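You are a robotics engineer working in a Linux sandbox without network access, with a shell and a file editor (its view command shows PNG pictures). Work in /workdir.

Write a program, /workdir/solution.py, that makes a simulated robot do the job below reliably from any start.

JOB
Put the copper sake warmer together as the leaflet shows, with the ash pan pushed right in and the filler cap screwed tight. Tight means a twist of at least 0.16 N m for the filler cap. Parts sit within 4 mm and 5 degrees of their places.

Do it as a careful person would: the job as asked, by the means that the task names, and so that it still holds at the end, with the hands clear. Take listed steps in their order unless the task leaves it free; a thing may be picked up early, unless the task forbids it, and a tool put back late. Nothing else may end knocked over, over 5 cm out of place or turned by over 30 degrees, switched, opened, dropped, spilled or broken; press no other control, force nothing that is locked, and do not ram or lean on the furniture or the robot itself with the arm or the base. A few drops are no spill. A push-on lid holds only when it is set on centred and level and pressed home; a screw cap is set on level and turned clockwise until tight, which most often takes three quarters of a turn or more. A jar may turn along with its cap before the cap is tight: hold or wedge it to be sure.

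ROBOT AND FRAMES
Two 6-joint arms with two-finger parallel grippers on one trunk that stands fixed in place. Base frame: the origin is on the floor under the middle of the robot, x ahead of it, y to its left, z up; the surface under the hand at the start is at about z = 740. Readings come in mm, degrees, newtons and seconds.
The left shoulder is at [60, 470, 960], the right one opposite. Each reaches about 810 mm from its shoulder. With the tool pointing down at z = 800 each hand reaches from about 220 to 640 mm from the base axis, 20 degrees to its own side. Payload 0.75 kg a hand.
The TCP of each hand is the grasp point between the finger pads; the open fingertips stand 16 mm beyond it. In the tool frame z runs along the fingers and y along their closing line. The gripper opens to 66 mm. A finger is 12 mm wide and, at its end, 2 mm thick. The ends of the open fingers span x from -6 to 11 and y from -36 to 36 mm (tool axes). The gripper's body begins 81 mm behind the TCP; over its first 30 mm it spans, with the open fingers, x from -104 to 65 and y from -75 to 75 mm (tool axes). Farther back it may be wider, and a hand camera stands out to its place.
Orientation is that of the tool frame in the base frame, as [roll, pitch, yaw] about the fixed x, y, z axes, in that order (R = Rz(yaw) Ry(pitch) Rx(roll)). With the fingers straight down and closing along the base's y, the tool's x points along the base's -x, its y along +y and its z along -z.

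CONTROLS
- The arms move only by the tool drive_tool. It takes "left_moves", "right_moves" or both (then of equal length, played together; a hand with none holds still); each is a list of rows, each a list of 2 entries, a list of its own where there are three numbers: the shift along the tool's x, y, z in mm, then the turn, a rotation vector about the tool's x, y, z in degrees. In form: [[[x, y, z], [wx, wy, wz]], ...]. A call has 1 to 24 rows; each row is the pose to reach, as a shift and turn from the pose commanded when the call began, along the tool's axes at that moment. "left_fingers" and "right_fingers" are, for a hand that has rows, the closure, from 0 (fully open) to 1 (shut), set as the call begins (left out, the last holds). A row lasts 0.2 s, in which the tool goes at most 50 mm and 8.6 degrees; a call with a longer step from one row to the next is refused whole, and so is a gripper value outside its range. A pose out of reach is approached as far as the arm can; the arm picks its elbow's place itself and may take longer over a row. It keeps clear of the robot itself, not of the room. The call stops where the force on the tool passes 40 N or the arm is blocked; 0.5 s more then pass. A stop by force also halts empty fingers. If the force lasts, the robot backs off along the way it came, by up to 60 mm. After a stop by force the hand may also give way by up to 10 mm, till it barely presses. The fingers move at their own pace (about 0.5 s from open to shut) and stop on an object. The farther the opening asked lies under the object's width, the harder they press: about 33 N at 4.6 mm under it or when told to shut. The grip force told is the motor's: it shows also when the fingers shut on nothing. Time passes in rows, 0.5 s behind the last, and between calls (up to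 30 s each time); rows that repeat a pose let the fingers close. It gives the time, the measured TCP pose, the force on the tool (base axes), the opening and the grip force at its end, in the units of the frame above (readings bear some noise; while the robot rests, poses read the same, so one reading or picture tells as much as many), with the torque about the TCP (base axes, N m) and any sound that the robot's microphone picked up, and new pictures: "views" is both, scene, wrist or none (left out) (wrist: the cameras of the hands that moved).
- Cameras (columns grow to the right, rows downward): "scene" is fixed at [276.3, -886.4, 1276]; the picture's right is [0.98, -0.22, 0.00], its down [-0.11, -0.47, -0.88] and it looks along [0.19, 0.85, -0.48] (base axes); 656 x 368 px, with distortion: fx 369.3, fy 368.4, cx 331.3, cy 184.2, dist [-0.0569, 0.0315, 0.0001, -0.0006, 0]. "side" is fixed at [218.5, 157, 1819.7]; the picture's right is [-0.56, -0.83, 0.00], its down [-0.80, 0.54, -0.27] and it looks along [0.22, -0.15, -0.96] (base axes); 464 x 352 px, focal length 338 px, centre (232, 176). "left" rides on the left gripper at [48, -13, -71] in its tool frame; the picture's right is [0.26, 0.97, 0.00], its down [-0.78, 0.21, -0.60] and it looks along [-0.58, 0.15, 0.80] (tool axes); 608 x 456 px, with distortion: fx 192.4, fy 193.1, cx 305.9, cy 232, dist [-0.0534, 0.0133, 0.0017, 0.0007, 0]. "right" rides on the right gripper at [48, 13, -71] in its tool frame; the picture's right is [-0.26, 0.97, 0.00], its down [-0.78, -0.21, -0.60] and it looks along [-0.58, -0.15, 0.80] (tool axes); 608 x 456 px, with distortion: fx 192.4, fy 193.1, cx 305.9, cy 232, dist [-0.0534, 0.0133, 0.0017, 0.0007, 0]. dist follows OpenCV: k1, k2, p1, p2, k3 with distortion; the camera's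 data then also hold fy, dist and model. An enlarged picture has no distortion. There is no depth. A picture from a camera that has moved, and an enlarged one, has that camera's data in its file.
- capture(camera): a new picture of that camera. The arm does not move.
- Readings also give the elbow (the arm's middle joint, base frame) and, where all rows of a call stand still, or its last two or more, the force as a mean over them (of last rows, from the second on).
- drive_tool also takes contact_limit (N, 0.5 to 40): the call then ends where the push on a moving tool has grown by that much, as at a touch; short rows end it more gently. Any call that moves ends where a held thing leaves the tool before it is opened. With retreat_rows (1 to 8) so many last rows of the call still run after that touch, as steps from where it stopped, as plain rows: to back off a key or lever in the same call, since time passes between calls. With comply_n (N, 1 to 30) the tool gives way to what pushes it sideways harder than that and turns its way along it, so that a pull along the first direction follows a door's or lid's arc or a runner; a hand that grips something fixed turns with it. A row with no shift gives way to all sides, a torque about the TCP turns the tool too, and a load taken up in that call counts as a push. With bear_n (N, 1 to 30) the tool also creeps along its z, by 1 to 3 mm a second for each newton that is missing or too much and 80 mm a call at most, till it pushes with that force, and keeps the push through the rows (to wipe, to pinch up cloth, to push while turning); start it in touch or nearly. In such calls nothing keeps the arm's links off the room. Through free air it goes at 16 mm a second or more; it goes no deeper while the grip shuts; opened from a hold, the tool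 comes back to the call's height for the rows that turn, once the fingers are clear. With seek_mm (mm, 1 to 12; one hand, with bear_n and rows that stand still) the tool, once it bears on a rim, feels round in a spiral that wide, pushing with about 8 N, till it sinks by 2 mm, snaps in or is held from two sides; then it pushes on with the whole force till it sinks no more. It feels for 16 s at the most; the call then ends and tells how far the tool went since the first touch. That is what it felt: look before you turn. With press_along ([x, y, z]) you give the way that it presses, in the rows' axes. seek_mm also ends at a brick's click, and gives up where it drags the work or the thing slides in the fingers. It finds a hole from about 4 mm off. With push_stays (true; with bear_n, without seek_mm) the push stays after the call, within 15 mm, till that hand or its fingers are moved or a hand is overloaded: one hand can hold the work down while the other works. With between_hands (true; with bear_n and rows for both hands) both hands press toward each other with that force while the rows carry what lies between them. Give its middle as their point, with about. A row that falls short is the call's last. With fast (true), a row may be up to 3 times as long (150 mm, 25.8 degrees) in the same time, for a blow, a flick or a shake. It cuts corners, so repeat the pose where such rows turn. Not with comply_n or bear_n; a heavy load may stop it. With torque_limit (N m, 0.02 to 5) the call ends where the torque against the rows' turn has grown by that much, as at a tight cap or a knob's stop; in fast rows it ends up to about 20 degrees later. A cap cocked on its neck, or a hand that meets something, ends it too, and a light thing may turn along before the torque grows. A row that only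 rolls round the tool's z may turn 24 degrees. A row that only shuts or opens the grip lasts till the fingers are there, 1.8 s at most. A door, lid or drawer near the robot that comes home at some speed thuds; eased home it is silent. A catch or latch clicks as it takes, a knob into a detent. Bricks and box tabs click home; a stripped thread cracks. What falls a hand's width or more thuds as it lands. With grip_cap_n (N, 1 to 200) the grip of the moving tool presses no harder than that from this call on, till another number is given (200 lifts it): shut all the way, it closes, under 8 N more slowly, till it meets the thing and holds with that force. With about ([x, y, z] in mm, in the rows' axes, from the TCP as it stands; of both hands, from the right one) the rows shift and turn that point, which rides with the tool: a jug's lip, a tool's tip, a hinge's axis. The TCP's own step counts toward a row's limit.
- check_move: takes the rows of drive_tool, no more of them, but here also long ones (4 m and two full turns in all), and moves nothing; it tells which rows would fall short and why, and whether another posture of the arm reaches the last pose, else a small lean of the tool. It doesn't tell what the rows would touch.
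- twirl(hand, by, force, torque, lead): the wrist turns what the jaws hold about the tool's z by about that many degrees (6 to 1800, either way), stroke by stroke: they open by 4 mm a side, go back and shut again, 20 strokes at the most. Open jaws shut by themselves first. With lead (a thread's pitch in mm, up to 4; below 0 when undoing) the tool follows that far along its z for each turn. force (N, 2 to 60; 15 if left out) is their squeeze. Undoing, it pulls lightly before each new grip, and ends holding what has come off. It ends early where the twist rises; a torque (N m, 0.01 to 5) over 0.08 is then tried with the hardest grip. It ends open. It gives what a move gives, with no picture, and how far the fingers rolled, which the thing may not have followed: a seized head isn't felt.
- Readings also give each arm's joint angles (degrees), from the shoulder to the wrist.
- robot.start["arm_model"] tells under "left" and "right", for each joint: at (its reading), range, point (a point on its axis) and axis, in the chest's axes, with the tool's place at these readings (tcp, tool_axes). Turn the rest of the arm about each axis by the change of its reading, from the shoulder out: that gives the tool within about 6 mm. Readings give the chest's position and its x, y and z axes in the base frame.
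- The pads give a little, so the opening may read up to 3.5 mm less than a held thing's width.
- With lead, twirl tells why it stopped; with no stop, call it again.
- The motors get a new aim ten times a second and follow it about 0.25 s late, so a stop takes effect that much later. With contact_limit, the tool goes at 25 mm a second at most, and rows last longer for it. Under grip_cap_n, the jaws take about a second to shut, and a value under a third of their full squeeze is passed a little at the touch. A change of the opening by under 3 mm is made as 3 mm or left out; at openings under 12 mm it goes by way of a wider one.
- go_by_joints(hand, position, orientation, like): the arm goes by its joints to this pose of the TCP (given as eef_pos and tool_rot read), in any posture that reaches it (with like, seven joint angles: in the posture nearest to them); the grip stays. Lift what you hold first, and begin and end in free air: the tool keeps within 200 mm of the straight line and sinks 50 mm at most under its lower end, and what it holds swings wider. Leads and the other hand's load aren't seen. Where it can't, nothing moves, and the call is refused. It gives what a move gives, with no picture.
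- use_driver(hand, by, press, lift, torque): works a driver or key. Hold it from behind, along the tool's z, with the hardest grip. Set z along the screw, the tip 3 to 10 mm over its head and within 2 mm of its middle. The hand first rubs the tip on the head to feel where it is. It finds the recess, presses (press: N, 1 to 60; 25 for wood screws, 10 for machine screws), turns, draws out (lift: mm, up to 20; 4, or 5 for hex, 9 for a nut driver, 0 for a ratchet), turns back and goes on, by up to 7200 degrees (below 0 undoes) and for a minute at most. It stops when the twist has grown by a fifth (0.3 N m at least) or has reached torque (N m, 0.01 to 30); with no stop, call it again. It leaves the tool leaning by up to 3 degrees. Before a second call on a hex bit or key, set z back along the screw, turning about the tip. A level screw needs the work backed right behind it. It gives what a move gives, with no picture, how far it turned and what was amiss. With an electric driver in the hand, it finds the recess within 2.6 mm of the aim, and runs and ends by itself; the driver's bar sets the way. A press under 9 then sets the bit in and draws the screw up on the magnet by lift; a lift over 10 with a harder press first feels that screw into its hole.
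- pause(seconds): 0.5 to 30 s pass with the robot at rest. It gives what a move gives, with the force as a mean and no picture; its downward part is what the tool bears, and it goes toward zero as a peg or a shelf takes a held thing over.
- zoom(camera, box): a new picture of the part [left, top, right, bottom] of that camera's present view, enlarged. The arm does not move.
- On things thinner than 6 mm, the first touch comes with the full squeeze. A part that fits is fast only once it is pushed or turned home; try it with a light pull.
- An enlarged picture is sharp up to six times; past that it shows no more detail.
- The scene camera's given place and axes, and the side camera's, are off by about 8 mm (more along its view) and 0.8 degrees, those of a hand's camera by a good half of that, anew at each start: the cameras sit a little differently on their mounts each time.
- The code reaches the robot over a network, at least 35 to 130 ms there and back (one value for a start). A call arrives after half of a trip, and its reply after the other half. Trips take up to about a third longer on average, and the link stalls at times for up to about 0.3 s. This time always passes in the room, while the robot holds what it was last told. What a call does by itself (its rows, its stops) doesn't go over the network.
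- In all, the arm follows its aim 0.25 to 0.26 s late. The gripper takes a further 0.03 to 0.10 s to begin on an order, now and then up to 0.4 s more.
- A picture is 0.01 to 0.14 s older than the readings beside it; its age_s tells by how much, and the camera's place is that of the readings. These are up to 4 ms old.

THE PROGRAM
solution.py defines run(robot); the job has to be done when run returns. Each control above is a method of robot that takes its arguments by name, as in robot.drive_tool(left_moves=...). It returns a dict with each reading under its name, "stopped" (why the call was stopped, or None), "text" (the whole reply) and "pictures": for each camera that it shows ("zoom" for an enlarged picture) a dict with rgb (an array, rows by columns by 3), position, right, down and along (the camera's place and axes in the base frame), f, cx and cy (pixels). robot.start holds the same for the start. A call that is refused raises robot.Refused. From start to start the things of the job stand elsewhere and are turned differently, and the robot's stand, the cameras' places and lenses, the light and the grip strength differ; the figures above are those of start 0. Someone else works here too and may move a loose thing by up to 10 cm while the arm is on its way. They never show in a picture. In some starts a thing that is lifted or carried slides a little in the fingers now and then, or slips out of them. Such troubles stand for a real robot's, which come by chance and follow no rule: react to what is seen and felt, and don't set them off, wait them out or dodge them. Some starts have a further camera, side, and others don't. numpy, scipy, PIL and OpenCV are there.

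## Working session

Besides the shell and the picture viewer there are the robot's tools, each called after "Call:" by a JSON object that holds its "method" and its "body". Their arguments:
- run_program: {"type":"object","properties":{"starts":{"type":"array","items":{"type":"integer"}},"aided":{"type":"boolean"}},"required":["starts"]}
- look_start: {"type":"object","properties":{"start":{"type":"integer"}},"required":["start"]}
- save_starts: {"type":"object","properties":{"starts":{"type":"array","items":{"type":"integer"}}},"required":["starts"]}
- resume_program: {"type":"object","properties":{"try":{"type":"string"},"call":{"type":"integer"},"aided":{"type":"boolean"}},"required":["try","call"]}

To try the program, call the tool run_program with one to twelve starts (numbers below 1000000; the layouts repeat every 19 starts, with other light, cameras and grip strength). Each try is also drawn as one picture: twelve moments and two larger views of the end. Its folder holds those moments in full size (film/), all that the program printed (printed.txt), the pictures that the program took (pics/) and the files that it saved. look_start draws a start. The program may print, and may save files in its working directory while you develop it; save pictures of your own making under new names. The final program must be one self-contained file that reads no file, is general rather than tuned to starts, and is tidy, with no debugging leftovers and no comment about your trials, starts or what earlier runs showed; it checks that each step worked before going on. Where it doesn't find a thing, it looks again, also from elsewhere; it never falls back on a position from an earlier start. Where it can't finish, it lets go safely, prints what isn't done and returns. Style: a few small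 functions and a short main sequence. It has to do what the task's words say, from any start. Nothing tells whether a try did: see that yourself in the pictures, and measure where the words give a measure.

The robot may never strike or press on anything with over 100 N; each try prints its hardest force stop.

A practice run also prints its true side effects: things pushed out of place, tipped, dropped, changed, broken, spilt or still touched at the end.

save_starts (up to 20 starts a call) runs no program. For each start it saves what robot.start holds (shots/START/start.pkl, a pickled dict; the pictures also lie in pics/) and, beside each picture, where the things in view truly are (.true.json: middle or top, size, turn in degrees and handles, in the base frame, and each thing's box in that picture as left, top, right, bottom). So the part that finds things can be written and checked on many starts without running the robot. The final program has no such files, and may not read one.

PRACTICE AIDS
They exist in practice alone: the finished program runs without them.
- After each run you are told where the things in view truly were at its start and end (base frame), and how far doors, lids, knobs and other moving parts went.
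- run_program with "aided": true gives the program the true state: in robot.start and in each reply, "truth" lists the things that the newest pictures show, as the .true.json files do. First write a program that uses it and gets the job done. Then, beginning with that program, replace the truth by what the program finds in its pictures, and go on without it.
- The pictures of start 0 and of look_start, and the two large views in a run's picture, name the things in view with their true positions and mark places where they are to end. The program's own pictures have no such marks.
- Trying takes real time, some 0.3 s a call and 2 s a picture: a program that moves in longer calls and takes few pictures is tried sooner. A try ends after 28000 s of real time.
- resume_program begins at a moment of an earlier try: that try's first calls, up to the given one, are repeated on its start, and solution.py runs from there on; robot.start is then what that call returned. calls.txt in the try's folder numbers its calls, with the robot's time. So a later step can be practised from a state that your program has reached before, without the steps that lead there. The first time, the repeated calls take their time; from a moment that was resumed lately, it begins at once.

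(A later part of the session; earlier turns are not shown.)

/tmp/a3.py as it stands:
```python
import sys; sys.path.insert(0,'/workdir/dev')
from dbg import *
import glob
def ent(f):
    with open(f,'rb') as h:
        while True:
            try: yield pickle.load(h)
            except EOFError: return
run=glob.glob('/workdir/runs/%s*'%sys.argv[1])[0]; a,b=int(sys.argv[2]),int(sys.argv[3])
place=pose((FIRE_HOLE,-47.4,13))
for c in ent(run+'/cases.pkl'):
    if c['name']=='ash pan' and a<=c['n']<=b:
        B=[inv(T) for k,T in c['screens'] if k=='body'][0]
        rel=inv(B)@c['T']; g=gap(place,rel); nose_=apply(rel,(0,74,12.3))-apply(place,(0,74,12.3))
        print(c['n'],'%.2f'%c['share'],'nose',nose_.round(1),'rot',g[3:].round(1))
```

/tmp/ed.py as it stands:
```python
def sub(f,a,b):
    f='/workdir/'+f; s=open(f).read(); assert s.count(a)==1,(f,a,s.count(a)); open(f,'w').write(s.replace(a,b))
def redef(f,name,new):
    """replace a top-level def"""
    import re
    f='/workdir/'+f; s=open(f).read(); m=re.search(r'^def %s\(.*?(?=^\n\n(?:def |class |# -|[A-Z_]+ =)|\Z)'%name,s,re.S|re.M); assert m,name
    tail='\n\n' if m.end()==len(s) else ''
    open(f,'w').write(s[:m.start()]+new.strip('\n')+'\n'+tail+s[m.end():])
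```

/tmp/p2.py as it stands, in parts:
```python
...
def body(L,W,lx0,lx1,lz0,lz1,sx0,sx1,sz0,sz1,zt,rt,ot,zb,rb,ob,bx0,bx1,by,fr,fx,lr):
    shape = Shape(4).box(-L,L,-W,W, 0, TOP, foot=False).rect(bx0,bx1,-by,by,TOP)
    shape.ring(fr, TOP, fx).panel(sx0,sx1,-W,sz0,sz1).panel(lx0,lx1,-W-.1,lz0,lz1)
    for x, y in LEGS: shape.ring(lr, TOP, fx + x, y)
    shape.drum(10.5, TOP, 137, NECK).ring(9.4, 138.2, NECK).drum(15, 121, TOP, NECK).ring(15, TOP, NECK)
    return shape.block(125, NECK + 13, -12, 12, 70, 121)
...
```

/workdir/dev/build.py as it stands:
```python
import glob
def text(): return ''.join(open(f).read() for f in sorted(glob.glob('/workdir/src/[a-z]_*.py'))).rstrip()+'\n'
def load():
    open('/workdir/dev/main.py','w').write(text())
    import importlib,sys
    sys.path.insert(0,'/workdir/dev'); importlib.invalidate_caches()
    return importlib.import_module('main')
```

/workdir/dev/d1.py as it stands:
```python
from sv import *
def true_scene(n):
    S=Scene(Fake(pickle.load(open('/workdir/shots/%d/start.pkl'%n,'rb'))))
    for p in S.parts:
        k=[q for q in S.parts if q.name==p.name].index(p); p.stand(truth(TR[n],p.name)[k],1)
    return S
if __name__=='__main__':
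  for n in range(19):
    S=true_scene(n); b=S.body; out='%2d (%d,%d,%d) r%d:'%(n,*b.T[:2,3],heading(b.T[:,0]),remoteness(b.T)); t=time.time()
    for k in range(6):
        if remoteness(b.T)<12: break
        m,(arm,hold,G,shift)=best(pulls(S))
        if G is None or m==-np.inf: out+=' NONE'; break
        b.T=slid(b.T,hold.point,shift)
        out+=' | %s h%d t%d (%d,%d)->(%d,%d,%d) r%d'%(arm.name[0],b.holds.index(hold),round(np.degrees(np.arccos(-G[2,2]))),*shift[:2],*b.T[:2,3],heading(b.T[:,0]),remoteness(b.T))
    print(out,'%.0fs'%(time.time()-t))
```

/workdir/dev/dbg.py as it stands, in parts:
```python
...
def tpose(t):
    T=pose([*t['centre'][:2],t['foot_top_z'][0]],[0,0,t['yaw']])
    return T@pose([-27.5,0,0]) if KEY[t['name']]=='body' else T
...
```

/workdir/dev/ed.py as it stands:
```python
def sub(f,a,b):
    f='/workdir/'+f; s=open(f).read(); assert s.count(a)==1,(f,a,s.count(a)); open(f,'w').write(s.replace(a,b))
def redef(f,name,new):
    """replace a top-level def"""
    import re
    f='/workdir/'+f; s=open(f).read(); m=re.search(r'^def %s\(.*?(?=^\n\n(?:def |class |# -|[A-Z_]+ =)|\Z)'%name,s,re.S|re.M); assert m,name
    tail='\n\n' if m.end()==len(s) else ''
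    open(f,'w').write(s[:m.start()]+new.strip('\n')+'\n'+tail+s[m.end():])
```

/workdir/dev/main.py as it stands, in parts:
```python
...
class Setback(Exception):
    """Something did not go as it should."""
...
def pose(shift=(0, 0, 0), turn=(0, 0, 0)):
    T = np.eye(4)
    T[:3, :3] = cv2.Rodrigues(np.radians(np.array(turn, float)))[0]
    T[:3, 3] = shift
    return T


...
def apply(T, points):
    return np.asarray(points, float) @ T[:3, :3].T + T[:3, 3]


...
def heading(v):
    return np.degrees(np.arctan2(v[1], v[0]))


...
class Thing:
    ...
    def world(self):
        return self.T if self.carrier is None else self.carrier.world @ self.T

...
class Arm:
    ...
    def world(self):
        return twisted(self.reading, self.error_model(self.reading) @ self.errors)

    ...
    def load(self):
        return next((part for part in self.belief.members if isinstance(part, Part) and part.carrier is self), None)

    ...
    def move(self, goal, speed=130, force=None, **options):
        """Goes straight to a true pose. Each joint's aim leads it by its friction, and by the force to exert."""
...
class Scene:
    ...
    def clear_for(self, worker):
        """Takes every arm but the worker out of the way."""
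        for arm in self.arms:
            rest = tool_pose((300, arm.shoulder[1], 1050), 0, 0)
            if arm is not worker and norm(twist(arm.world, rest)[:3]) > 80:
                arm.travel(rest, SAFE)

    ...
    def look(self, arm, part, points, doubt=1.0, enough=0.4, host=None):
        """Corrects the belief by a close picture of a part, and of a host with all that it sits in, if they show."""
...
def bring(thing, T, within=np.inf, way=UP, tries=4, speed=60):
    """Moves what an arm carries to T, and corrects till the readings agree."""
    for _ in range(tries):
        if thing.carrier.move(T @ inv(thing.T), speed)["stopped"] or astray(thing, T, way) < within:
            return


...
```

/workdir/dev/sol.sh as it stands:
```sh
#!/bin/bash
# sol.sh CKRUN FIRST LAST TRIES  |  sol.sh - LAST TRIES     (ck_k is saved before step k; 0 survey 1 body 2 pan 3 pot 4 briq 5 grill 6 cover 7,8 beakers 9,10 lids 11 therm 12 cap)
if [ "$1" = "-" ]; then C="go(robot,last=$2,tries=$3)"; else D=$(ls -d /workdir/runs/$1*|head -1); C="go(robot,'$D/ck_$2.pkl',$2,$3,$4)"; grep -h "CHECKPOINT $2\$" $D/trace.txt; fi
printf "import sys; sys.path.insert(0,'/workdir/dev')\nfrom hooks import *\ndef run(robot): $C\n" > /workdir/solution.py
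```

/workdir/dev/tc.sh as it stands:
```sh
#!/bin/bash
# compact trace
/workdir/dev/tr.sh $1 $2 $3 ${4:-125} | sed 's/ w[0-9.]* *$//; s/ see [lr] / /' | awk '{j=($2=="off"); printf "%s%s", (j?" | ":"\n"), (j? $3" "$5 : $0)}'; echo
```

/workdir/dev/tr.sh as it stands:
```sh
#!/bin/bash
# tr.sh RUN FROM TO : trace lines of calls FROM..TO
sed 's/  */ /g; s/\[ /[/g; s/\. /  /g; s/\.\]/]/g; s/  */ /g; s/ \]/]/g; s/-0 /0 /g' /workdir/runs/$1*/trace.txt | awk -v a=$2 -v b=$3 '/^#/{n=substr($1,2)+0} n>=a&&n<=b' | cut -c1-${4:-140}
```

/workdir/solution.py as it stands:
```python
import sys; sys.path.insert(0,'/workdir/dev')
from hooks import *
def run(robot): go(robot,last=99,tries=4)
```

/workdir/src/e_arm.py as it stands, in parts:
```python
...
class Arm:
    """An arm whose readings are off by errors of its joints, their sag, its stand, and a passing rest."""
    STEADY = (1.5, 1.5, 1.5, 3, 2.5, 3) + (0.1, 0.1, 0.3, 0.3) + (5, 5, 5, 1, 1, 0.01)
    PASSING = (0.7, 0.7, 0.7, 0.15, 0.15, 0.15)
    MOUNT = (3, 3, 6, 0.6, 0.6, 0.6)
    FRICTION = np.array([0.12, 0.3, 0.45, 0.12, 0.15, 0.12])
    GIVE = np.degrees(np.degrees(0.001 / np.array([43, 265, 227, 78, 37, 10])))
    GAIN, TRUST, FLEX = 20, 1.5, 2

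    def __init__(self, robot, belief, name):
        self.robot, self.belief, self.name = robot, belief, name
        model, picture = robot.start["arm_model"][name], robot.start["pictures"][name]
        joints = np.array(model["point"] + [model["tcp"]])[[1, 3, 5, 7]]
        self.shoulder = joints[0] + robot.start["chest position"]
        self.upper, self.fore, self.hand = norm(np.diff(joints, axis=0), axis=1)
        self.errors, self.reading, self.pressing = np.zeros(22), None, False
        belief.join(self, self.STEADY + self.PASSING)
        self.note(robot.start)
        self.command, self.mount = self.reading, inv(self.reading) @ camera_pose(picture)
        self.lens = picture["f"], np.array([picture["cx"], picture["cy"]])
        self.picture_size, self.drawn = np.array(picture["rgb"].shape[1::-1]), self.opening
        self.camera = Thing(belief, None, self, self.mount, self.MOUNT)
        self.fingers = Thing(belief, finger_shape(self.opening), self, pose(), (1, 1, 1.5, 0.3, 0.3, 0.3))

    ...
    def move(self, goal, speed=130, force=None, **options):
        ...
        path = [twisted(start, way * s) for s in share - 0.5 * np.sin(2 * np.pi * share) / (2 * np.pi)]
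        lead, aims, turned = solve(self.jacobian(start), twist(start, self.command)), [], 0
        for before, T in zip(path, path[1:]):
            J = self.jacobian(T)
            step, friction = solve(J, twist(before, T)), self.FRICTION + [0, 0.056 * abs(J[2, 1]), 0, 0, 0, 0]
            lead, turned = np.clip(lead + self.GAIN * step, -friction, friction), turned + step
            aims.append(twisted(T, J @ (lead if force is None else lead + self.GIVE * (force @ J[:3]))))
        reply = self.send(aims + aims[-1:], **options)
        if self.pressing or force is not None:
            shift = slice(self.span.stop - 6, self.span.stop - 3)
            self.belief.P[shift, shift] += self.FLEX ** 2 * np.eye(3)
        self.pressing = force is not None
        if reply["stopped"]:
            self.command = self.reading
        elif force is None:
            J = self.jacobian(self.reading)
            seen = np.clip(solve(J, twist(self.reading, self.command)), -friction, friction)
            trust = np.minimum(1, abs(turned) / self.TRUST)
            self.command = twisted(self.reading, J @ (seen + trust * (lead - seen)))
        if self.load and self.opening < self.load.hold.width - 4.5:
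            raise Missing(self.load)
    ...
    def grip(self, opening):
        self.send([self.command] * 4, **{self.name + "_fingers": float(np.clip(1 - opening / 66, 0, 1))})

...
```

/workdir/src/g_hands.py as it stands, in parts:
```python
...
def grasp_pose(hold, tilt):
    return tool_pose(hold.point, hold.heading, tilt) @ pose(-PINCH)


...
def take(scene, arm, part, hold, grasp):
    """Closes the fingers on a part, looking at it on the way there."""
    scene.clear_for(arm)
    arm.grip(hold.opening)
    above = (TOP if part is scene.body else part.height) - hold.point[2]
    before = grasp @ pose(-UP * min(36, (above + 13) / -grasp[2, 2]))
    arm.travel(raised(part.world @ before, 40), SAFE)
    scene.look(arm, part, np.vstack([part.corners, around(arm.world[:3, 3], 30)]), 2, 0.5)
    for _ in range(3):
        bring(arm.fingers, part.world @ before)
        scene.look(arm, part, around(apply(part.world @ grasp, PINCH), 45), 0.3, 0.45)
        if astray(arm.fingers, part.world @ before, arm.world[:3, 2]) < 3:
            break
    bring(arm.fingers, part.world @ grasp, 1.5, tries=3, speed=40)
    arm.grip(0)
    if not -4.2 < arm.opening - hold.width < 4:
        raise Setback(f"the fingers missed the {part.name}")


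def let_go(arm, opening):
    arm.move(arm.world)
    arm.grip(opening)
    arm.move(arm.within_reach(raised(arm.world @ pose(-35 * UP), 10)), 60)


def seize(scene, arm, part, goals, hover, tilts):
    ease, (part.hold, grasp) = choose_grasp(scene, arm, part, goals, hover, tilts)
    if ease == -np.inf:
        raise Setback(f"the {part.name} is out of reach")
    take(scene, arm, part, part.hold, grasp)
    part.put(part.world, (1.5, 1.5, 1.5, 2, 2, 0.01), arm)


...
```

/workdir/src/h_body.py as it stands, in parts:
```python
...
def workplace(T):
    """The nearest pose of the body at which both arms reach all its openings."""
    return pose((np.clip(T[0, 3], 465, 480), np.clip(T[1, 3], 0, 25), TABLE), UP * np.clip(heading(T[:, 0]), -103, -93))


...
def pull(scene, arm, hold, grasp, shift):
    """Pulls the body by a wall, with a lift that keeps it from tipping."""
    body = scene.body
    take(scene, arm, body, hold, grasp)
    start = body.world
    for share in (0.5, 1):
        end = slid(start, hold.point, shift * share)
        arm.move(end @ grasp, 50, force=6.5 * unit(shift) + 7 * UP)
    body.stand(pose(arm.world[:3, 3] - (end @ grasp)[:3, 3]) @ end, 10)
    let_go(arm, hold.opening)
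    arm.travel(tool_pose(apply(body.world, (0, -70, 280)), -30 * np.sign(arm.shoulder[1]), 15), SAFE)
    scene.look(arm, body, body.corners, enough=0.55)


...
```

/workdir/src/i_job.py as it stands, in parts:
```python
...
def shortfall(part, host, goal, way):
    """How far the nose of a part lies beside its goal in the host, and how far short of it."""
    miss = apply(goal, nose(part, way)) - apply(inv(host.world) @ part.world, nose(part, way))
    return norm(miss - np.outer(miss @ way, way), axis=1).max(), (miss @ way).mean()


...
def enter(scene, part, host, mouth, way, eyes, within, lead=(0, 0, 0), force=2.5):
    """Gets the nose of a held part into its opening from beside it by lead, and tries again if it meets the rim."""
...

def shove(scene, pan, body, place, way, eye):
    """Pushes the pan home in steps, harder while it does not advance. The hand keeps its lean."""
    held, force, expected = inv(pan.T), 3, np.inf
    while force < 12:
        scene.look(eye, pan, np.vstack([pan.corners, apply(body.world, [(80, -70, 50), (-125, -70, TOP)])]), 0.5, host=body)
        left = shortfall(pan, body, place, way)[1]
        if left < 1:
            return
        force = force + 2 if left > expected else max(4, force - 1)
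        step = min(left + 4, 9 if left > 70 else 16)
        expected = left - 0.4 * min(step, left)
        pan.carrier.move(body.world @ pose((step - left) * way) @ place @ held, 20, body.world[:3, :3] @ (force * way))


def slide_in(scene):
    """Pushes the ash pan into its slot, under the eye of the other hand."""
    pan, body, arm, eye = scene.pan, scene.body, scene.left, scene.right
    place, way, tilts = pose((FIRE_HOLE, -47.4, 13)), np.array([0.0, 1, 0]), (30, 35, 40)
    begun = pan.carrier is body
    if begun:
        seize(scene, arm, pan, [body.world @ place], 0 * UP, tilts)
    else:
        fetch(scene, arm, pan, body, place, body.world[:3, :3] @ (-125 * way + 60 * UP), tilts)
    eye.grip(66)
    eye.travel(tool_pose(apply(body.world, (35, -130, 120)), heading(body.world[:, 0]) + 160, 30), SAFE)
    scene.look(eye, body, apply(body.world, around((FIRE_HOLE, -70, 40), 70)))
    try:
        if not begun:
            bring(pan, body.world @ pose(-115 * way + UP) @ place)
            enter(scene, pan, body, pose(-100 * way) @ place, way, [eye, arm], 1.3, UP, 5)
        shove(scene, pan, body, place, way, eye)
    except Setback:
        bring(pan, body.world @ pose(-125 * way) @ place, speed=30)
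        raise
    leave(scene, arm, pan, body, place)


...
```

```bash
cd /workdir; cat dev/d2.py; python3 - <<'E'
import pickle,sys
sys.path.insert(0,'/workdir/dev')
from dbg import *
T=pickle.load(open('truth19.pkl','rb'))
for k in range(19):
    b=[t for t in T[k] if t['name']=='copper warmer body'][0]; P=tpose(b)
    print(k,P[:2,3].round(0),round(b['yaw']),end=' | ')
E
```

```text
from d1 import *
def true(n):
    S=true_scene(n)
    for p in S.parts: p.found=True
    return S
def feas(S):
    out=[]
    def seat(scene,arm,part,host,place,depth,aside=(0,0,0),tilts=TILTS):
        goals=[host.world@place@t for t in part.turns]
        e,c=choose_grasp(S,arm,part,goals,host.world[:3,:3]@(aside+(depth+25)*UP) if np.isscalar(depth) else depth,tilts)
        if e==-np.inf:
            M.set_aside(S,part,pan_lane(S.body.world)); out.append('ASIDE'); e,c=choose_grasp(S,arm,part,goals,(depth+25)*UP,tilts)
        out.append('%s:%s'%(part.name[:2],'NONE' if e==-np.inf else '%.0f/t%.0f%s'%(-e,np.degrees(np.arccos(-c[1][2,2])),'*'*part.holds.index(c[0]))))
        part.put(host.world@place,[1]*6,host)
    M.seat=seat
    M.slide_in=lambda S:seat(S,S.left,S.pan,S.body,pose((FIRE_HOLE,-47.4,12.6)),S.body.world[:3,:3]@[0,-125,60],0,(30,35,40))
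    def st(S):
        S.thermometer.T=pose(S.thermometer.T[:3,3],UP*-90); seat(S,S.left,S.thermometer,S.cover,pose((*PROBE_HOLE,-59.7)),69.7,tilts=STEEP_TILTS)
    M.stand_thermometer=st
    M.screw_on=lambda S:seat(S,S.right,S.cap,S.body,pose((NECK,0,127)),11,(0,0,0),[0])
    for k,(n,f) in enumerate(M.steps(S)):
        if k: f()
    return ' '.join(out)
def fake_moves(S):
    log=[]
    def pick_up(scene,arm,part,goals,hover,tilts=TILTS):
        e,(part.hold,G)=choose_grasp(scene,arm,part,goals,hover,tilts); part.carrier=arm; part.T=inv(G); log.append(arm.name[0]+part.name[:2]+'%d'%round(np.degrees(np.arccos(-G[2,2]))))
    def put_down(scene,part,goals):
        arm=part.carrier
        part.stand(best((comfort(scene, arm, g @ inv(part.T), part.hold.opening, part, 25*UP), g) for g in goals)[1],1)
    def pull(scene,arm,hold,grasp,shift):
        S.body.T=slid(S.body.T,hold.point,shift); log.append('%s%d'%(arm.name[0].upper(),S.body.holds.index(hold)))
    M.pick_up=pick_up; M.put_down=put_down; M.pull=pull
    return log
if __name__=='__main__':
  for n in range(19):
    S=true(n); log=fake_moves(S); t=time.time(); M.draw_near(S,12)
    f=feas(S); print(n,'(%d,%d,%d)'%(*S.body.T[:2,3],heading(S.body.T[:,0])),','.join(log),' '.join(x for x in f.split() if 1))
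0 [565. -47.] -84 | 1 [620. -48.] -67 | 2 [565. -28.] -94 | 3 [658.  82.] -95 | 4 [588. -57.] -96 | 5 [610.  70.] -67 | 6 [583. -10.] -92 | 7 [626.  51.] -86 | 8 [ 654. -135.] -102 | 9 [570. -13.] -89 | 10 [623.  91.] -77 | 11 [603. -60.] -88 | 12 [570. -10.] -85 | 13 [604.  89.] -99 | 14 [622. -53.] -77 | 15 [583. -22.] -97 | 16 [593. -69.] -71 | 17 [607. -62.] -78 | 18 [588. -27.] -82 | 
```

```bash
cd /workdir/dev; cp -r ../src /tmp/src_039; cat > _e.py <<'E'
from ed import *
sub('src/h_body.py','''np.clip(T[0, 3], 465, 480), np.clip(T[1, 3], 0, 25), TABLE), UP * np.clip(heading(T[:, 0]), -103, -93))''','''np.clip(T[0, 3], 445, 460), np.clip(T[1, 3], 25, 50), TABLE), UP * np.clip(heading(T[:, 0]), -130, -120))''')
E
python3 _e.py; time python3 d2.py
```

```text
0 (456,22,-128) las10,lgr20,rbe15,rbe15,rfi20,R1 as:8/t30 fi:4/t20 br:3/t20 gr:1/t15* ba:4/t15 be:3/t30 be:1/t15 be:3/t25 be:2/t15 th:5/t20******** fi:5/t0
1 (446,22,-128) las10,rbe15,rfi15,R1 as:12/t30 fi:4/t20 br:3/t15 gr:6/t35* ba:3/t15 be:3/t30 be:1/t15 be:3/t25 be:2/t15 th:5/t20******** fi:5/t0
2 (459,55,-119) las10,rbe15,rbe15,lbr15,rfi15,R3,lgr50 as:9/t30 fi:4/t15 br:3/t15 ASIDE gr:2/t15* ba:5/t25 be:5/t35 be:2/t25 be:4/t35 be:2/t15 th:5/t20******** fi:5/t0
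3 (447,49,-120) las5,rbe15,rbe15,rfi35,L0,R1,L0,lgr50 as:11/t30 fi:4/t15 br:3/t15 ASIDE gr:1/t15* ba:3/t20 be:4/t35 be:2/t20 be:4/t30 be:2/t15 th:5/t20******** fi:6/t0
4 (446,30,-124) las10,rbe15,rfi15,R3,lgr50 as:9/t30 fi:4/t15 br:3/t15 ASIDE gr:1/t15* ba:4/t15 be:3/t30 be:1/t15 be:3/t25 be:2/t15 th:5/t20******** fi:7/t0
5 (458,51,-119) las10,rbe15,rbe15,rfi25,R1 as:9/t30 fi:4/t15 br:3/t15 gr:4/t25* ba:4/t20 be:4/t35 be:2/t20 be:4/t35 be:2/t15 th:5/t20******** fi:5/t0
6 (459,59,-116) las10,rbe10,lbr15,rfi15,R3 as:8/t30 fi:4/t15 br:3/t15 gr:4/t35* ba:4/t25 be:5/t45 be:2/t25 be:4/t35 be:2/t15 th:5/t20******** fi:5/t0
7 (464,53,-130) las10,rbe15,rbe15,rfi30,R1,rbe10,L0,lgr50 as:9/t30 fi:4/t20 br:3/t15 ASIDE gr:1/t15* ba:4/t25 be:4/t40 be:2/t20 be:4/t35 be:2/t15 th:5/t15********* fi:5/t0
8 (459,24,-120) las15,lgr50,lfi15,rfi15,R2 as:7/t30 fi:4/t20 br:3/t15 gr:1/t15* ba:4/t15 be:4/t30 be:2/t20 be:3/t30 be:2/t15 th:6/t25******** fi:7/t0
9 (462,43,-132) las10,lgr60,rbe15,rbe15,rfi25,R1 as:9/t30 fi:4/t20 br:3/t15 gr:1/t15* ba:4/t25 be:4/t35 be:2/t25 be:4/t30 be:2/t15 th:5/t20******** fi:5/t0
10 (452,44,-117) las15,lbe20,rbe15,rfi25,L5,L0 as:7/t30 fi:4/t15 br:3/t15 gr:4/t15* ba:4/t20 be:5/t45 be:2/t20 be:4/t30 be:2/t15 th:5/t20******** fi:9/t0
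11 (444,35,-121) las10,rbe15,rbe15,rfi15,R3,lgr50 as:8/t30 fi:4/t15 br:4/t20 ASIDE gr:1/t15* ba:4/t15 be:4/t30 be:2/t20 be:4/t30 be:2/t15 th:5/t20******** fi:6/t0
12 (457,47,-129) las10,rbe15,lbr10,rfi15,R1,lgr50 as:11/t30 fi:4/t15 br:3/t15 ASIDE gr:1/t15* ba:4/t20 be:4/t35 be:2/t20 be:4/t30 be:2/t15 th:5/t20******** fi:5/t0
13 (441,24,-118) las10,rbe15,rbe15,rfi35,L5,L0,lgr50 as:9/t30 fi:4/t15 br:3/t15 ASIDE gr:1/t15* ba:3/t15 be:4/t25 be:3/t35 be:3/t20 be:2/t15 th:6/t25******** fi:6/t0
14 (441,42,-116) las10,rbe15,rbe15,lbr15,rfi15,R3 as:7/t30 fi:4/t15 br:2/t15 gr:7/t40* ba:4/t20 be:4/t30 be:2/t30 be:4/t30 be:2/t15 th:5/t20******** fi:5/t0
15 (460,53,-121) las10,rbe15,lbr15,rfi15,R3,lgr50 as:10/t30 fi:4/t15 br:3/t15 ASIDE gr:1/t15* ba:5/t25 be:5/t45 be:2/t25 be:4/t35 be:2/t15 th:5/t20******** fi:6/t0
16 (447,27,-126) las10,lgr50,rbe15,rbe15,rfi15,R1 as:10/t30 fi:4/t15 br:3/t15 gr:1/t15* ba:4/t15 be:3/t30 be:2/t25 be:3/t25 be:2/t15 th:5/t20******** fi:5/t0
17 (443,42,-117) las5,rbe15,rbe15,rfi15,R3,lgr50 as:10/t30 fi:4/t15 br:2/t15 ASIDE gr:1/t15* ba:4/t20 be:4/t35 be:2/t20 be:4/t30 be:2/t15 th:5/t20******** fi:5/t0
18 (456,16,-130) las10,rbe15,rfi15,R1 as:9/t30 fi:5/t20 br:4/t25 gr:7/t35* ba:4/t15 be:3/t30 be:1/t15 be:3/t20 be:2/t15 th:5/t25******** fi:5/t0
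real	2m2.575s
user	1m58.963s
sys	0m0.153s
```

```bash
cd /workdir/dev; cat > _e.py <<'E'
from ed import *
redef('src/i_job.py','shove','''
def shove(scene, pan, body, place, way, eye):
    """Pushes the pan home in steps, harder while it does not advance. The hand keeps its lean."""
    held, force, expected = inv(pan.T), 0, np.inf
    while force < 7:
        scene.look(eye, pan, np.vstack([pan.corners, apply(body.world, [(80, -70, 50), (-125, -70, TOP)])]), 0.5, host=body)
        left = shortfall(pan, body, place, way)[1]
        if left < 1:
            return
        force = force + 2 if left > expected else max(0, force - 1)
        step = min(left + 2, 6 if left > 80 else 12)
        expected = left - 0.4 * min(step, left)
        pan.carrier.move(body.world @ pose((step - left) * way) @ place @ held, 20, body.world[:3, :3] @ (force * way))
    raise Setback("the ash pan sticks")
''')
sub('src/i_job.py','''bring(pan, body.world @ pose(-115 * way + UP) @ place)
            enter(scene, pan, body, pose(-100 * way) @ place, way, [eye, arm], 1.3, UP, 5)''','''bring(pan, body.world @ pose(-115 * way) @ place)
            enter(scene, pan, body, pose(-100 * way - 0.7 * UP) @ place, way, [eye, arm], 1.3, force=1)''')
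E
python3 _e.py; cd ..; dev/sol.sh 039_start10 1 2 1
```

```text
#26 CHECKPOINT 1
```

Call:
{"method": "resume_program", "body": {"try": "039_start10", "call": 26}}

```text
start 10: the program ran to its end; ended at 335 s after 179 calls; force stops 0; side effects: none; picture: runs/040_start10/film.png
truly, at the start (base frame, mm): copper warmer body middle [629.0, 64.0, 809.0], turned -77.0 degrees; ash pan middle [405.0, 217.0, 755.0], turned -55.0 degrees; iron fire pot middle [557.0, 391.0, 778.0], turned -78.0 degrees; charcoal briquette middle [378.0, 388.0, 763.0], turned -108.0 degrees; snack grill middle [638.0, 354.0, 772.0], turned 3.0 degrees; bath cover middle [417.0, -273.0, 757.0], turned -62.0 degrees; tin beaker middle [684.0, -155.0, 798.0], turned -124.0 degrees; beaker lid middle [347.0, 82.0, 754.0], turned -78.0 degrees; tin beaker middle [560.0, -307.0, 798.0], turned -102.0 degrees; beaker lid middle [462.0, -102.0, 754.0], turned -59.0 degrees; sake thermometer middle [629.0, 454.0, 786.0], turned -90.0 degrees; filler cap middle [483.0, 21.0, 749.0], turned -91.0 degrees
truly, at the end (base frame, mm): copper warmer body middle [450.0, 27.0, 809.0], turned -125.0 degrees; ash pan middle [491.0, 514.0, 755.0], turned -125.0 degrees; iron fire pot middle [557.0, 391.0, 778.0], turned -78.0 degrees; charcoal briquette middle [378.0, 388.0, 763.0], turned -108.0 degrees; snack grill middle [638.0, 354.0, 772.0], turned 3.0 degrees; bath cover middle [417.0, -273.0, 757.0], turned -62.0 degrees; tin beaker middle [684.0, -155.0, 798.0], turned -124.0 degrees; beaker lid middle [486.0, -379.0, 754.0], turned -122.0 degrees; tin beaker middle [560.0, -307.0, 798.0], turned -102.0 degrees; beaker lid middle [347.0, -159.0, 754.0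], turned -59.0 degrees; sake thermometer middle [629.0, 454.0, 786.0], turned -90.0 degrees; filler cap middle [290.0, -120.0, 749.0], turned -121.0 degrees
GAVE UP the ash pan #191 the ash pan sticks
```

```bash
cd /workdir; grep -n "slide_in\|pull\|take.*body" runs/040_start10/trace.txt; n=$(grep "line_up" runs/040_start10/trace.txt | head -1| cut -d' ' -f1 | tr -d '#');  dev/tc.sh 040_start10 $n 191 110 | grep "mv\||\|body 0" | cut -c1-110;  python3 /tmp/a3.py 040_start10 $((n-26)) 170
```

```text
102:#112 take left body tilt45 hd0
120:#129 take left body tilt15 hd90
141:#147 slide_in
#167 mv l [8 -6 -60] miss [10.8 -2.6 6.4 -1.6 -3.5 0.2] F [-5 4 5]
#168 body 0.73 n18 [0 0 0 0 0 0]
#169 ash pan 0.86 n127 [0 -0.4 -0.1 -0.3 -0.1 -0] | 12.6 3.3
#170 mv l [-1 -4 -6] miss [2.1 0.4 0.4 0.3 -0.4 0.2] F [-5 5 4]
#171 body 0.67 n17 [0 -0.1 0.1 0 0 0]
#172 ash pan 0.86 n119 [0.1 0 0.1 0 0 -0.1] | 2.6 0.8
#173 mv l [-2 -1 1] miss [-0.2 -0.2 -0.3 -0.1 0.1 0.4] F [6 -7 -8]
#174 body 0.76 n36 [0 0 0 0 0 0]
#175 ash pan 0.89 n133 [0.1 -0.1 -0.1 -0.1 0 -0] | 1.8 2.1
#176 mv l [-1 0 1] miss [-0.7 0.9 0.6 0.3 0 0.1] F [5 -7 -8]
#177 body 0.71 n35 [0 0 0 0 0 0]
#178 ash pan 0.90 n133 [0 -0.1 0 -0.1 0 -0] | 1.3 2.9
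#179 mv l [5 -4 0] miss [-0.3 -0.5 1.2 0 -0.1 -0.3] F [-9 7 5]
#180 ash pan 0.79 n350 [-0.2 0.3 0 0.4 -0.2 -0.2] | 2.4 -4.2
#181 body 0.71 n293 [0.1 -0.4 -0.3 -0.2 0 -0.1]
#181 ash pan 0.67 n350 [-0.3 -0.1 -0.3 -0.1 0.1 0.1] | 1.3 95.7
#182 mv l [5 -3 0] miss [-4.1 2.2 -3.2 0 0.7 -0.5] F [-10 9 5]
#183 body 0.70 n313 [0.7 -0.1 0 0 0 0]
#183 ash pan 0.63 n349 [-2 -0.9 0.3 1.9 -0.1 0.7] | 3.1 95.8
#184 mv l [3 -5 3] miss [-2.9 4.2 -2.7 0.2 0.7 0] F [-13 11 7]
#185 body 0.70 n316 [0.2 -0.3 -0.1 0 0 -0]
#185 ash pan 0.63 n343 [0.1 0 -0.7 0.4 0 -0.3] | 3.6 95.0
#186 mv l [3 -4 3] miss [-1.4 3.6 -2.1 0.2 0.2 0.2] F [-9 4 -2]
#187 body 0.70 n300 [0.2 0.5 0 0 0 -0.2]
#187 ash pan 0.71 n298 [1.7 0.7 0.1 -0.5 -0.2 -0.8] | 0.8 92.8
#188 mv l [4 -3 2] miss [-0.2 2.2 -0.4 -0.2 -0.4 0.1] F [-18 13 9]
#189 body 0.70 n287 [0 2.3 0.1 0 0 -0.6]
#189 ash pan 0.67 n271 [0.3 -0.6 -0.7 -1.4 -0.2 -0.3] | 0.5 91.7
#190 mv l [5 -3 1] miss [3.2 1.2 0.9 0 -1.1 -0] F [-16 11 6]
#191 mv l [-36 20 -0] miss [0.5 -2.8 2.4 -0.7 -0.6 -0.6] F [6 -7 -7]
142 0.85 nose [  -4.3 -104.2   11.6] rot [3.  0.6 0. ]
143 0.86 nose [  -4.1 -103.3   10.7] rot [ 2.8  0.6 -0.1]
145 0.79 nose [  -2.6 -101.3   -0.2] rot [0.2 0.5 0.2]
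146 0.86 nose [  -2.5 -100.8   -0.9] rot [0.1 0.5 0.2]
148 0.77 nose [  -0.9 -102.6   -1.1] rot [-0.  -0.1  0.4]
149 0.89 nose [  -1.1 -102.1   -2. ] rot [-0.2 -0.1  0.3]
151 0.79 nose [  -0.6 -103.4   -0.6] rot [-0.1  0.3  0. ]
152 0.90 nose [  -0.9 -102.9   -1.4] rot [-0.2  0.2 -0. ]
154 0.79 nose [  1.3 -95.8   1.2] rot [ 0.5 -0.2 -0.5]
155 0.67 nose [  0.9 -95.7   0.8] rot [ 0.5 -0.1 -0.4]
157 0.63 nose [ -2.3 -95.7  -1.8] rot [ 1.3 -0.4  0.3]
159 0.63 nose [ -2.8 -95.   -2.1] rot [ 1.5 -0.3  0.5]
161 0.71 nose [ -0.7 -92.8  -0.3] rot [ 1.5 -0.2  0.1]
163 0.67 nose [ -0.3 -91.7   0. ] rot [ 0.8 -0.4  0. ]
```

```bash
cd /workdir/dev; cat > _e.py <<'E'
from ed import *
sub('src/h_body.py','''np.clip(T[0, 3], 445, 460), np.clip(T[1, 3], 25, 50), TABLE), UP * np.clip(heading(T[:, 0]), -130, -120))''','''np.clip(T[0, 3], 455, 470), np.clip(T[1, 3], 10, 35), TABLE), UP * np.clip(heading(T[:, 0]), -116, -106))''')
sub('src/g_hands.py','''    scene.clear_for(arm)
    arm.grip(hold.opening)
''','''    arm.grip(hold.opening)
''')
sub('src/g_hands.py','''    take(scene, arm, part, part.hold, grasp)
''','''    scene.clear_for(arm)
    take(scene, arm, part, part.hold, grasp)
''')
sub('src/h_body.py','''    take(scene, arm, body, hold, grasp)
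''','''    scene.clear_for(arm)
    take(scene, arm, body, hold, grasp)
''')
sub('src/e_arm.py','''        if self.pressing or force is not None:
            shift = slice(self.span.stop - 6, self.span.stop - 3)
            self.belief.P[shift, shift] += self.FLEX ** 2 * np.eye(3)
        self.pressing = force is not None
''','''        if self.pressing or force is not None:
            pressing, passing = 0 if force is None else norm(force), slice(self.span.stop - 6, self.span.stop)
            self.belief.P[passing, passing] += np.diag(self.FLEX * (4 + abs(pressing - self.pressing))) ** 2
            self.pressing = pressing
''')
sub('src/e_arm.py','''    GAIN, TRUST, FLEX = 20, 1.5, 2
''','''    FLEX = np.array([0.4, 0.4, 0.4, 0.03, 0.03, 0.03])
    GAIN, TRUST = 20, 1.5
''')
sub('src/e_arm.py','np.zeros(22), None, False','np.zeros(22), None, 0')
redef('src/i_job.py','shove','''
def shove(scene, pan, body, place, way, helper):
    """Pushes the tight pan home in steps, harder while it lags, as the other hand holds the body down."""
    hold, held, ahead, force = body.holds[2], inv(pan.T), body.world[:3, :3] @ way, 4
    take(scene, helper, body, hold, grasp_pose(hold, 30))
    left = shortfall(pan, body, place, way)[1]
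    for _ in range(20):
        helper.move(helper.world, force=-(8 + force) * UP - 0.3 * force * ahead)
        aim = max(left - (6 if left > 85 else 15), -3)
        pan.carrier.move(body.world @ pose(-aim * way) @ place @ held, 20, force * ahead)
        scene.look(helper, pan, np.vstack([pan.corners, apply(body.world, [(-20, 30, TOP), (-125, -70, TOP)])]), 0.5, host=body)
        left = shortfall(pan, body, place, way)[1]
        force = np.clip(force + 0.5 * (left - aim), 0, 25)
        if left < 1:
            break
    pan.carrier.move(pan.carrier.world)
    let_go(helper, hold.opening)
''')
E
python3 _e.py; cd ..; dev/sol.sh 039_start10 1 2 1
```

```text
#26 CHECKPOINT 1
```

Call:
{"method": "resume_program", "body": {"try": "039_start10", "call": 26}}

```text
start 10: the program ran to its end; ended at 348 s after 193 calls; force stops 0; side effects: none; picture: runs/041_start10/film.png
truly, at the start (base frame, mm): copper warmer body middle [629.0, 64.0, 809.0], turned -77.0 degrees; ash pan middle [405.0, 217.0, 755.0], turned -55.0 degrees; iron fire pot middle [557.0, 391.0, 778.0], turned -78.0 degrees; charcoal briquette middle [378.0, 388.0, 763.0], turned -108.0 degrees; snack grill middle [638.0, 354.0, 772.0], turned 3.0 degrees; bath cover middle [417.0, -273.0, 757.0], turned -62.0 degrees; tin beaker middle [684.0, -155.0, 798.0], turned -124.0 degrees; beaker lid middle [347.0, 82.0, 754.0], turned -78.0 degrees; tin beaker middle [560.0, -307.0, 798.0], turned -102.0 degrees; beaker lid middle [462.0, -102.0, 754.0], turned -59.0 degrees; sake thermometer middle [629.0, 454.0, 786.0], turned -90.0 degrees; filler cap middle [483.0, 21.0, 749.0], turned -91.0 degrees
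truly, at the end (base frame, mm): copper warmer body middle [466.0, 17.0, 809.0], turned -112.0 degrees; ash pan middle [463.0, 126.0, 768.0], turned -112.0 degrees; iron fire pot middle [557.0, 391.0, 778.0], turned -78.0 degrees; charcoal briquette middle [378.0, 388.0, 763.0], turned -108.0 degrees; snack grill middle [638.0, 354.0, 772.0], turned 3.0 degrees; bath cover middle [417.0, -273.0, 757.0], turned -62.0 degrees; tin beaker middle [684.0, -155.0, 798.0], turned -124.0 degrees; beaker lid middle [288.0, -100.0, 754.0], turned -93.0 degrees; tin beaker middle [560.0, -307.0, 798.0], turned -102.0 degrees; beaker lid middle [327.0, -178.0, 754.0], turned -60.0 degrees; sake thermometer middle [629.0, 454.0, 786.0], turned -90.0 degrees; filler cap middle [507.0, -359.0, 749.0], turned -91.0 degrees
```

```bash
cd /workdir; n=$(grep "line_up" runs/041_start10/trace.txt | head -1| cut -d' ' -f1 | tr -d '#');  dev/tc.sh 041_start10 $n 215 130 | grep -v hidden| cut -c1-130
```

```text
#151 mv l [9 -5 -59] miss [0.8 -2.3 2.5 -0.4 -0.3 -0.2] F [-4 5 4]
#151 line_up ash pan body
#152 body 0.84 n41 [0 0 0 0 0 0]
#152 ash pan 0.33/0.83 n348 [-1.2 -1.4 -3.9 -3.8 0 -0.1]
#153 ash pan 0.88 n131 [1.2 0 1.5 0.3 -0.1 -0] | 5.4 13.7
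#154 mv l [7 -1 -2] miss [0 0 -0.2 0 0.3 0.2] F [1 0 2]
#155 body 0.85 n38 [0 0 0.1 0 0 0]
#155 ash pan 0.81 n354 [-0.4 0.5 -0.1 0 0 -0.2]
#156 ash pan 0.83 n138 [0.1 -0.1 0.1 0.1 0 -0] | 1.8 4.4
#157 mv l [2 -1 1] miss [1 -2.7 2.4 -0.4 -0.3 -0.1] F [-2 3 2]
#158 ash pan 0.85 n359 [0 0.2 -0.2 -0.2 0 0.1]
#159 ash pan 0.87 n124 [0 -0.1 0 0.1 0 -0.1] | 3.3 -0.6
#160 mv l [-2 3 -2] miss [0 -0.9 1.3 -0.2 0 0.3] F [3 -2 1]
#161 body 0.81 n17 [0 0 0 0 0 0]
#161 ash pan 0.84 n360 [0.1 -0.1 -0.3 0 0 -0]
#162 ash pan 0.82 n138 [0 0.1 0.2 0.2 0 -0.1] | 1.1 1.8
#163 mv l [6 -1 -0] miss [-0.1 0.4 1 0 -0.6 -0.1] F [-7 7 4]
#164 ash pan 0.76 n329 [0.1 -0.2 -0.4 -0.2 0 -0.1] | 1.7 -3.7
#164 take right body tilt30 hd-180
#165 grip 30 -> 29.7
#166 mv r [0 0 123] miss [1.6 1.5 0.9 0.6 -0.3 -0.2] F [1 2 -6]
#167 mv r [65 -13 -1] miss [1.1 -0.4 -0.4 0 0.1 0.2] F [-11 -14 -4]
#168 mv r [-1 0 -50] miss [-0.1 0 -0.3 -0.3 0.2 0] F [1 1 5]
#169 body 0.67 n338 [1 -0.3 -0.2 -0.3 -0.1 -0.1]
#170 mv r [0 0 -39] miss [-1.2 -0.6 -0.5 -0.2 -0.2 -0.1] F [1 1 5]
#171 body 0.84 n150 [0.4 0.1 0.4 0.2 0 0.1]
#172 mv r [7 17 -28] miss [0.3 1.4 0.5 0.2 0.1 -0.1] F [-6 -9 2]
#173 grip 0 -> 7.8 | 0.6 96.0
#174 mv r [0 0 0] miss [0.1 0.2 -0.1 -0.4 0.5 0.2] F [-3 -9 15] w8.1 [-1.11 0.45 -12]
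#175 mv l [5 -3 1] miss [-4.3 2.1 -1.7 0.4 0.2 0.1] F [-16 12 7]
#176 body 0.74 n112 [-3.4 -0.1 -0.5 -0.2 -0.2 -0.2]
#176 ash pan 0.78 n358 [3 0 -0.1 1.2 0.3 0.7] | 1.9 95.0
#177 mv r [0 0 0] miss [0.4 1.3 0.4 -0.3 0.4 0.1] F [0 -5 18] w8.1 [-1.81 0.73 -14.5]
#178 mv l [6 0 2] miss [-4.3 1.1 -2.1 0.8 0 -0.3] F [-13 3 -6]
#179 fingers 0.49 n73 [0 0 0 0 0 0]
#179 body 0.73 n112 [-1.4 0.3 0.4 0.1 0 -0.1]
#179 ash pan 0.77 n327 [2 -0.1 0.6 0.3 -0.1 0] | 3.2 93.9
#180 mv r [0 0 0] miss [0.4 1.2 0.1 -0.1 0.3 0.3] F [4 -1 20] w8.1 [-2.49 1 -16.95]
#181 mv l [6 0 1] miss [-2.4 -0.9 0.3 0.3 -0.6 -0.3] F [-16 3 -0]
#182 body 0.75 n95 [0.5 -0.3 -0.6 -0.1 0 0.2]
#182 ash pan 0.81 n318 [-0.6 -0.3 -1.1 -1.4 0 -0.6] | 2.3 89.8
#183 mv r [0 0 0] miss [0.3 1 0.2 -0.4 0.4 0.2] F [2 -5 20] w8.1 [-2.76 1.11 -17.91]
#184 mv l [6 -1 1] miss [-3.7 1.1 -1.2 0.7 -0.7 -0.6] F [-21 11 7]
#185 fingers 0.49 n74 [0 0 0 0 0 0]
#185 body 0.75 n105 [0.4 -0.1 -0.1 0 0 0]
#185 ash pan 0.81 n312 [0.1 0 0.1 -0.2 -0.2 -0.2] | 2.3 87.6
#186 mv r [0 0 0] miss [0.2 0.6 -0.5 -0.6 0.5 0.2] F [3 -5 21] w8.1 [-3.28 1.32 -19.77]
#187 mv l [5 -2 1] miss [-1.5 0.3 -0.9 0.8 -0.6 -0.3] F [-22 12 4]
#188 fingers 0.46 n69 [0 0 0 0 0 0]
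#188 body 0.78 n103 [0.5 0 0.1 -0.1 0 -0]
#188 ash pan 0.82 n299 [-0.3 0.1 0.1 0.1 0 -0.1] | 1.5 82.9
#189 mv r [0 0 0] miss [0.1 1 -0.1 -0.3 0.3 0.1] F [4 -2 21] w8.1 [-3.46 1.39 -20.44]
#190 mv l [14 -5 1] miss [0.2 0 -0.4 0.8 -0.6 -0.2] F [-23 10 6]
#191 fingers 0.46 n70 [0 0 0 0 0 0]
#191 body 0.81 n91 [0.2 -0.2 -0.4 0 0 0]
#191 ash pan 0.83 n269 [-0.1 0 -0.3 -0.1 0 -0.1] | 1.3 67.6
#192 mv r [0 0 0] miss [0.1 0.7 -0.5 -0.6 0.5 0.4] F [5 -1 23] w8.1 [-3.42 1.38 -20.29]
#193 mv l [13 -6 1] miss [-1 0.6 0.3 0.8 -0.3 -0] F [-22 11 8]
#194 fingers 0.43 n64 [0 0 0 0 0 0]
#194 body 0.84 n81 [0.4 0.1 0 0 0 0]
#194 ash pan 0.83 n238 [0 0.1 -0.4 0 0.1 -0] | 1.0 53.6
#195 mv r [0 0 0] miss [0.1 0.9 0.3 -0.4 0.3 0.2] F [3 -4 22] w8.1 [-3.56 1.43 -20.81]
#196 mv l [14 -6 -0] miss [-0.1 0.1 0 0.5 -0.5 0] F [-22 11 8]
#197 fingers 0.44 n65 [0 0 0 0 0 0]
#197 body 0.85 n74 [0.5 -0.2 0 0 0 0]
#197 ash pan 0.84 n207 [-0.4 -0.2 -0.4 0 0 -0.1] | 0.5 38.9
#198 mv r [0 0 0] miss [0.2 0.9 0.3 -0.3 0.2 0.1] F [2 -5 22] w8.4 [-3.6 1.45 -20.95]
#199 mv l [13 -6 0] miss [0.1 0.8 0.2 0.3 0 0.1] F [-22 11 8]
#200 body 0.81 n75 [0 0.1 0.1 0 0 -0.1]
#200 ash pan 0.87 n159 [0.7 0.2 0.6 0.3 0.3 -0] | 1.0 24.1
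#201 mv r [0 0 0] miss [0.1 1 0.2 -0.4 0.4 0.2] F [1 -7 22] w8.4 [-3.63 1.46 -21.06]
#202 mv l [13 -6 -1] miss [0.4 -0.1 0.1 -0.2 -0.2 0.3] F [-22 12 9]
#203 body 0.88 n64 [0.6 -0.3 0 -0.1 0 0.1]
#203 ash pan 0.84 n121 [-0.3 0.2 0.1 0.3 0.1 0.1] | 1.4 8.5
#204 mv r [0 0 0] miss [0.3 0.8 0.2 -0.4 0.4 0.3] F [1 -6 22] w8.4 [-3.54 1.43 -20.74]
#205 mv l [10 -5 -0] miss [-1.1 1.1 -0.4 0.1 0.2 0.3] F [-29 16 15]
#206 body 0.89 n61 [0.4 0.3 0.1 -0.1 0.1 0]
#206 ash pan 0.85 n100 [-0.4 -0.5 0.9 1 0.1 0.1] | 2.5 -0.8
#207 mv l [0 0 0] miss [-0.7 -0.8 0.4 0.1 -0.2 0.1] F [-7 6 6]
#208 mv r [0 0 0] miss [0.1 0 -0.2 0.4 0.2 -0.1] F [6 8 5]
#209 grip 30 -> 30.5
#210 mv r [-4 -15 42] miss [-1.3 -2.1 -3.8 -0.6 0.6 -0] F [12 15 -3]
#210 leave left ash pan body
#211 mv l [0 0 0] miss [0 0 0 0 0 0] F [-6 5 7]
#212 grip 34 -> 34.2
#213 mv l [-18 7 39] miss [0.5 1.1 0.3 0.2 0 -0.2] F [6 -7 -7]
#214 body 0.87 n22 [-0.3 -0.6 0.6 0 0 0]
#214 ash pan 0.85 n153 [-0.3 0.1 -0.6 0.1 -0.3 0.1]
#214 LEFT ash pan [-0.3 0.1 -0.5 0.1 -0.3 0]
#214 DONE the ash pan
#214 CHECKPOINT 3
#215 mv l [0 0 164] miss [-0.8 1.5 0.9 -0.1 -0.1 0.2] F [2 -2 -6]
```

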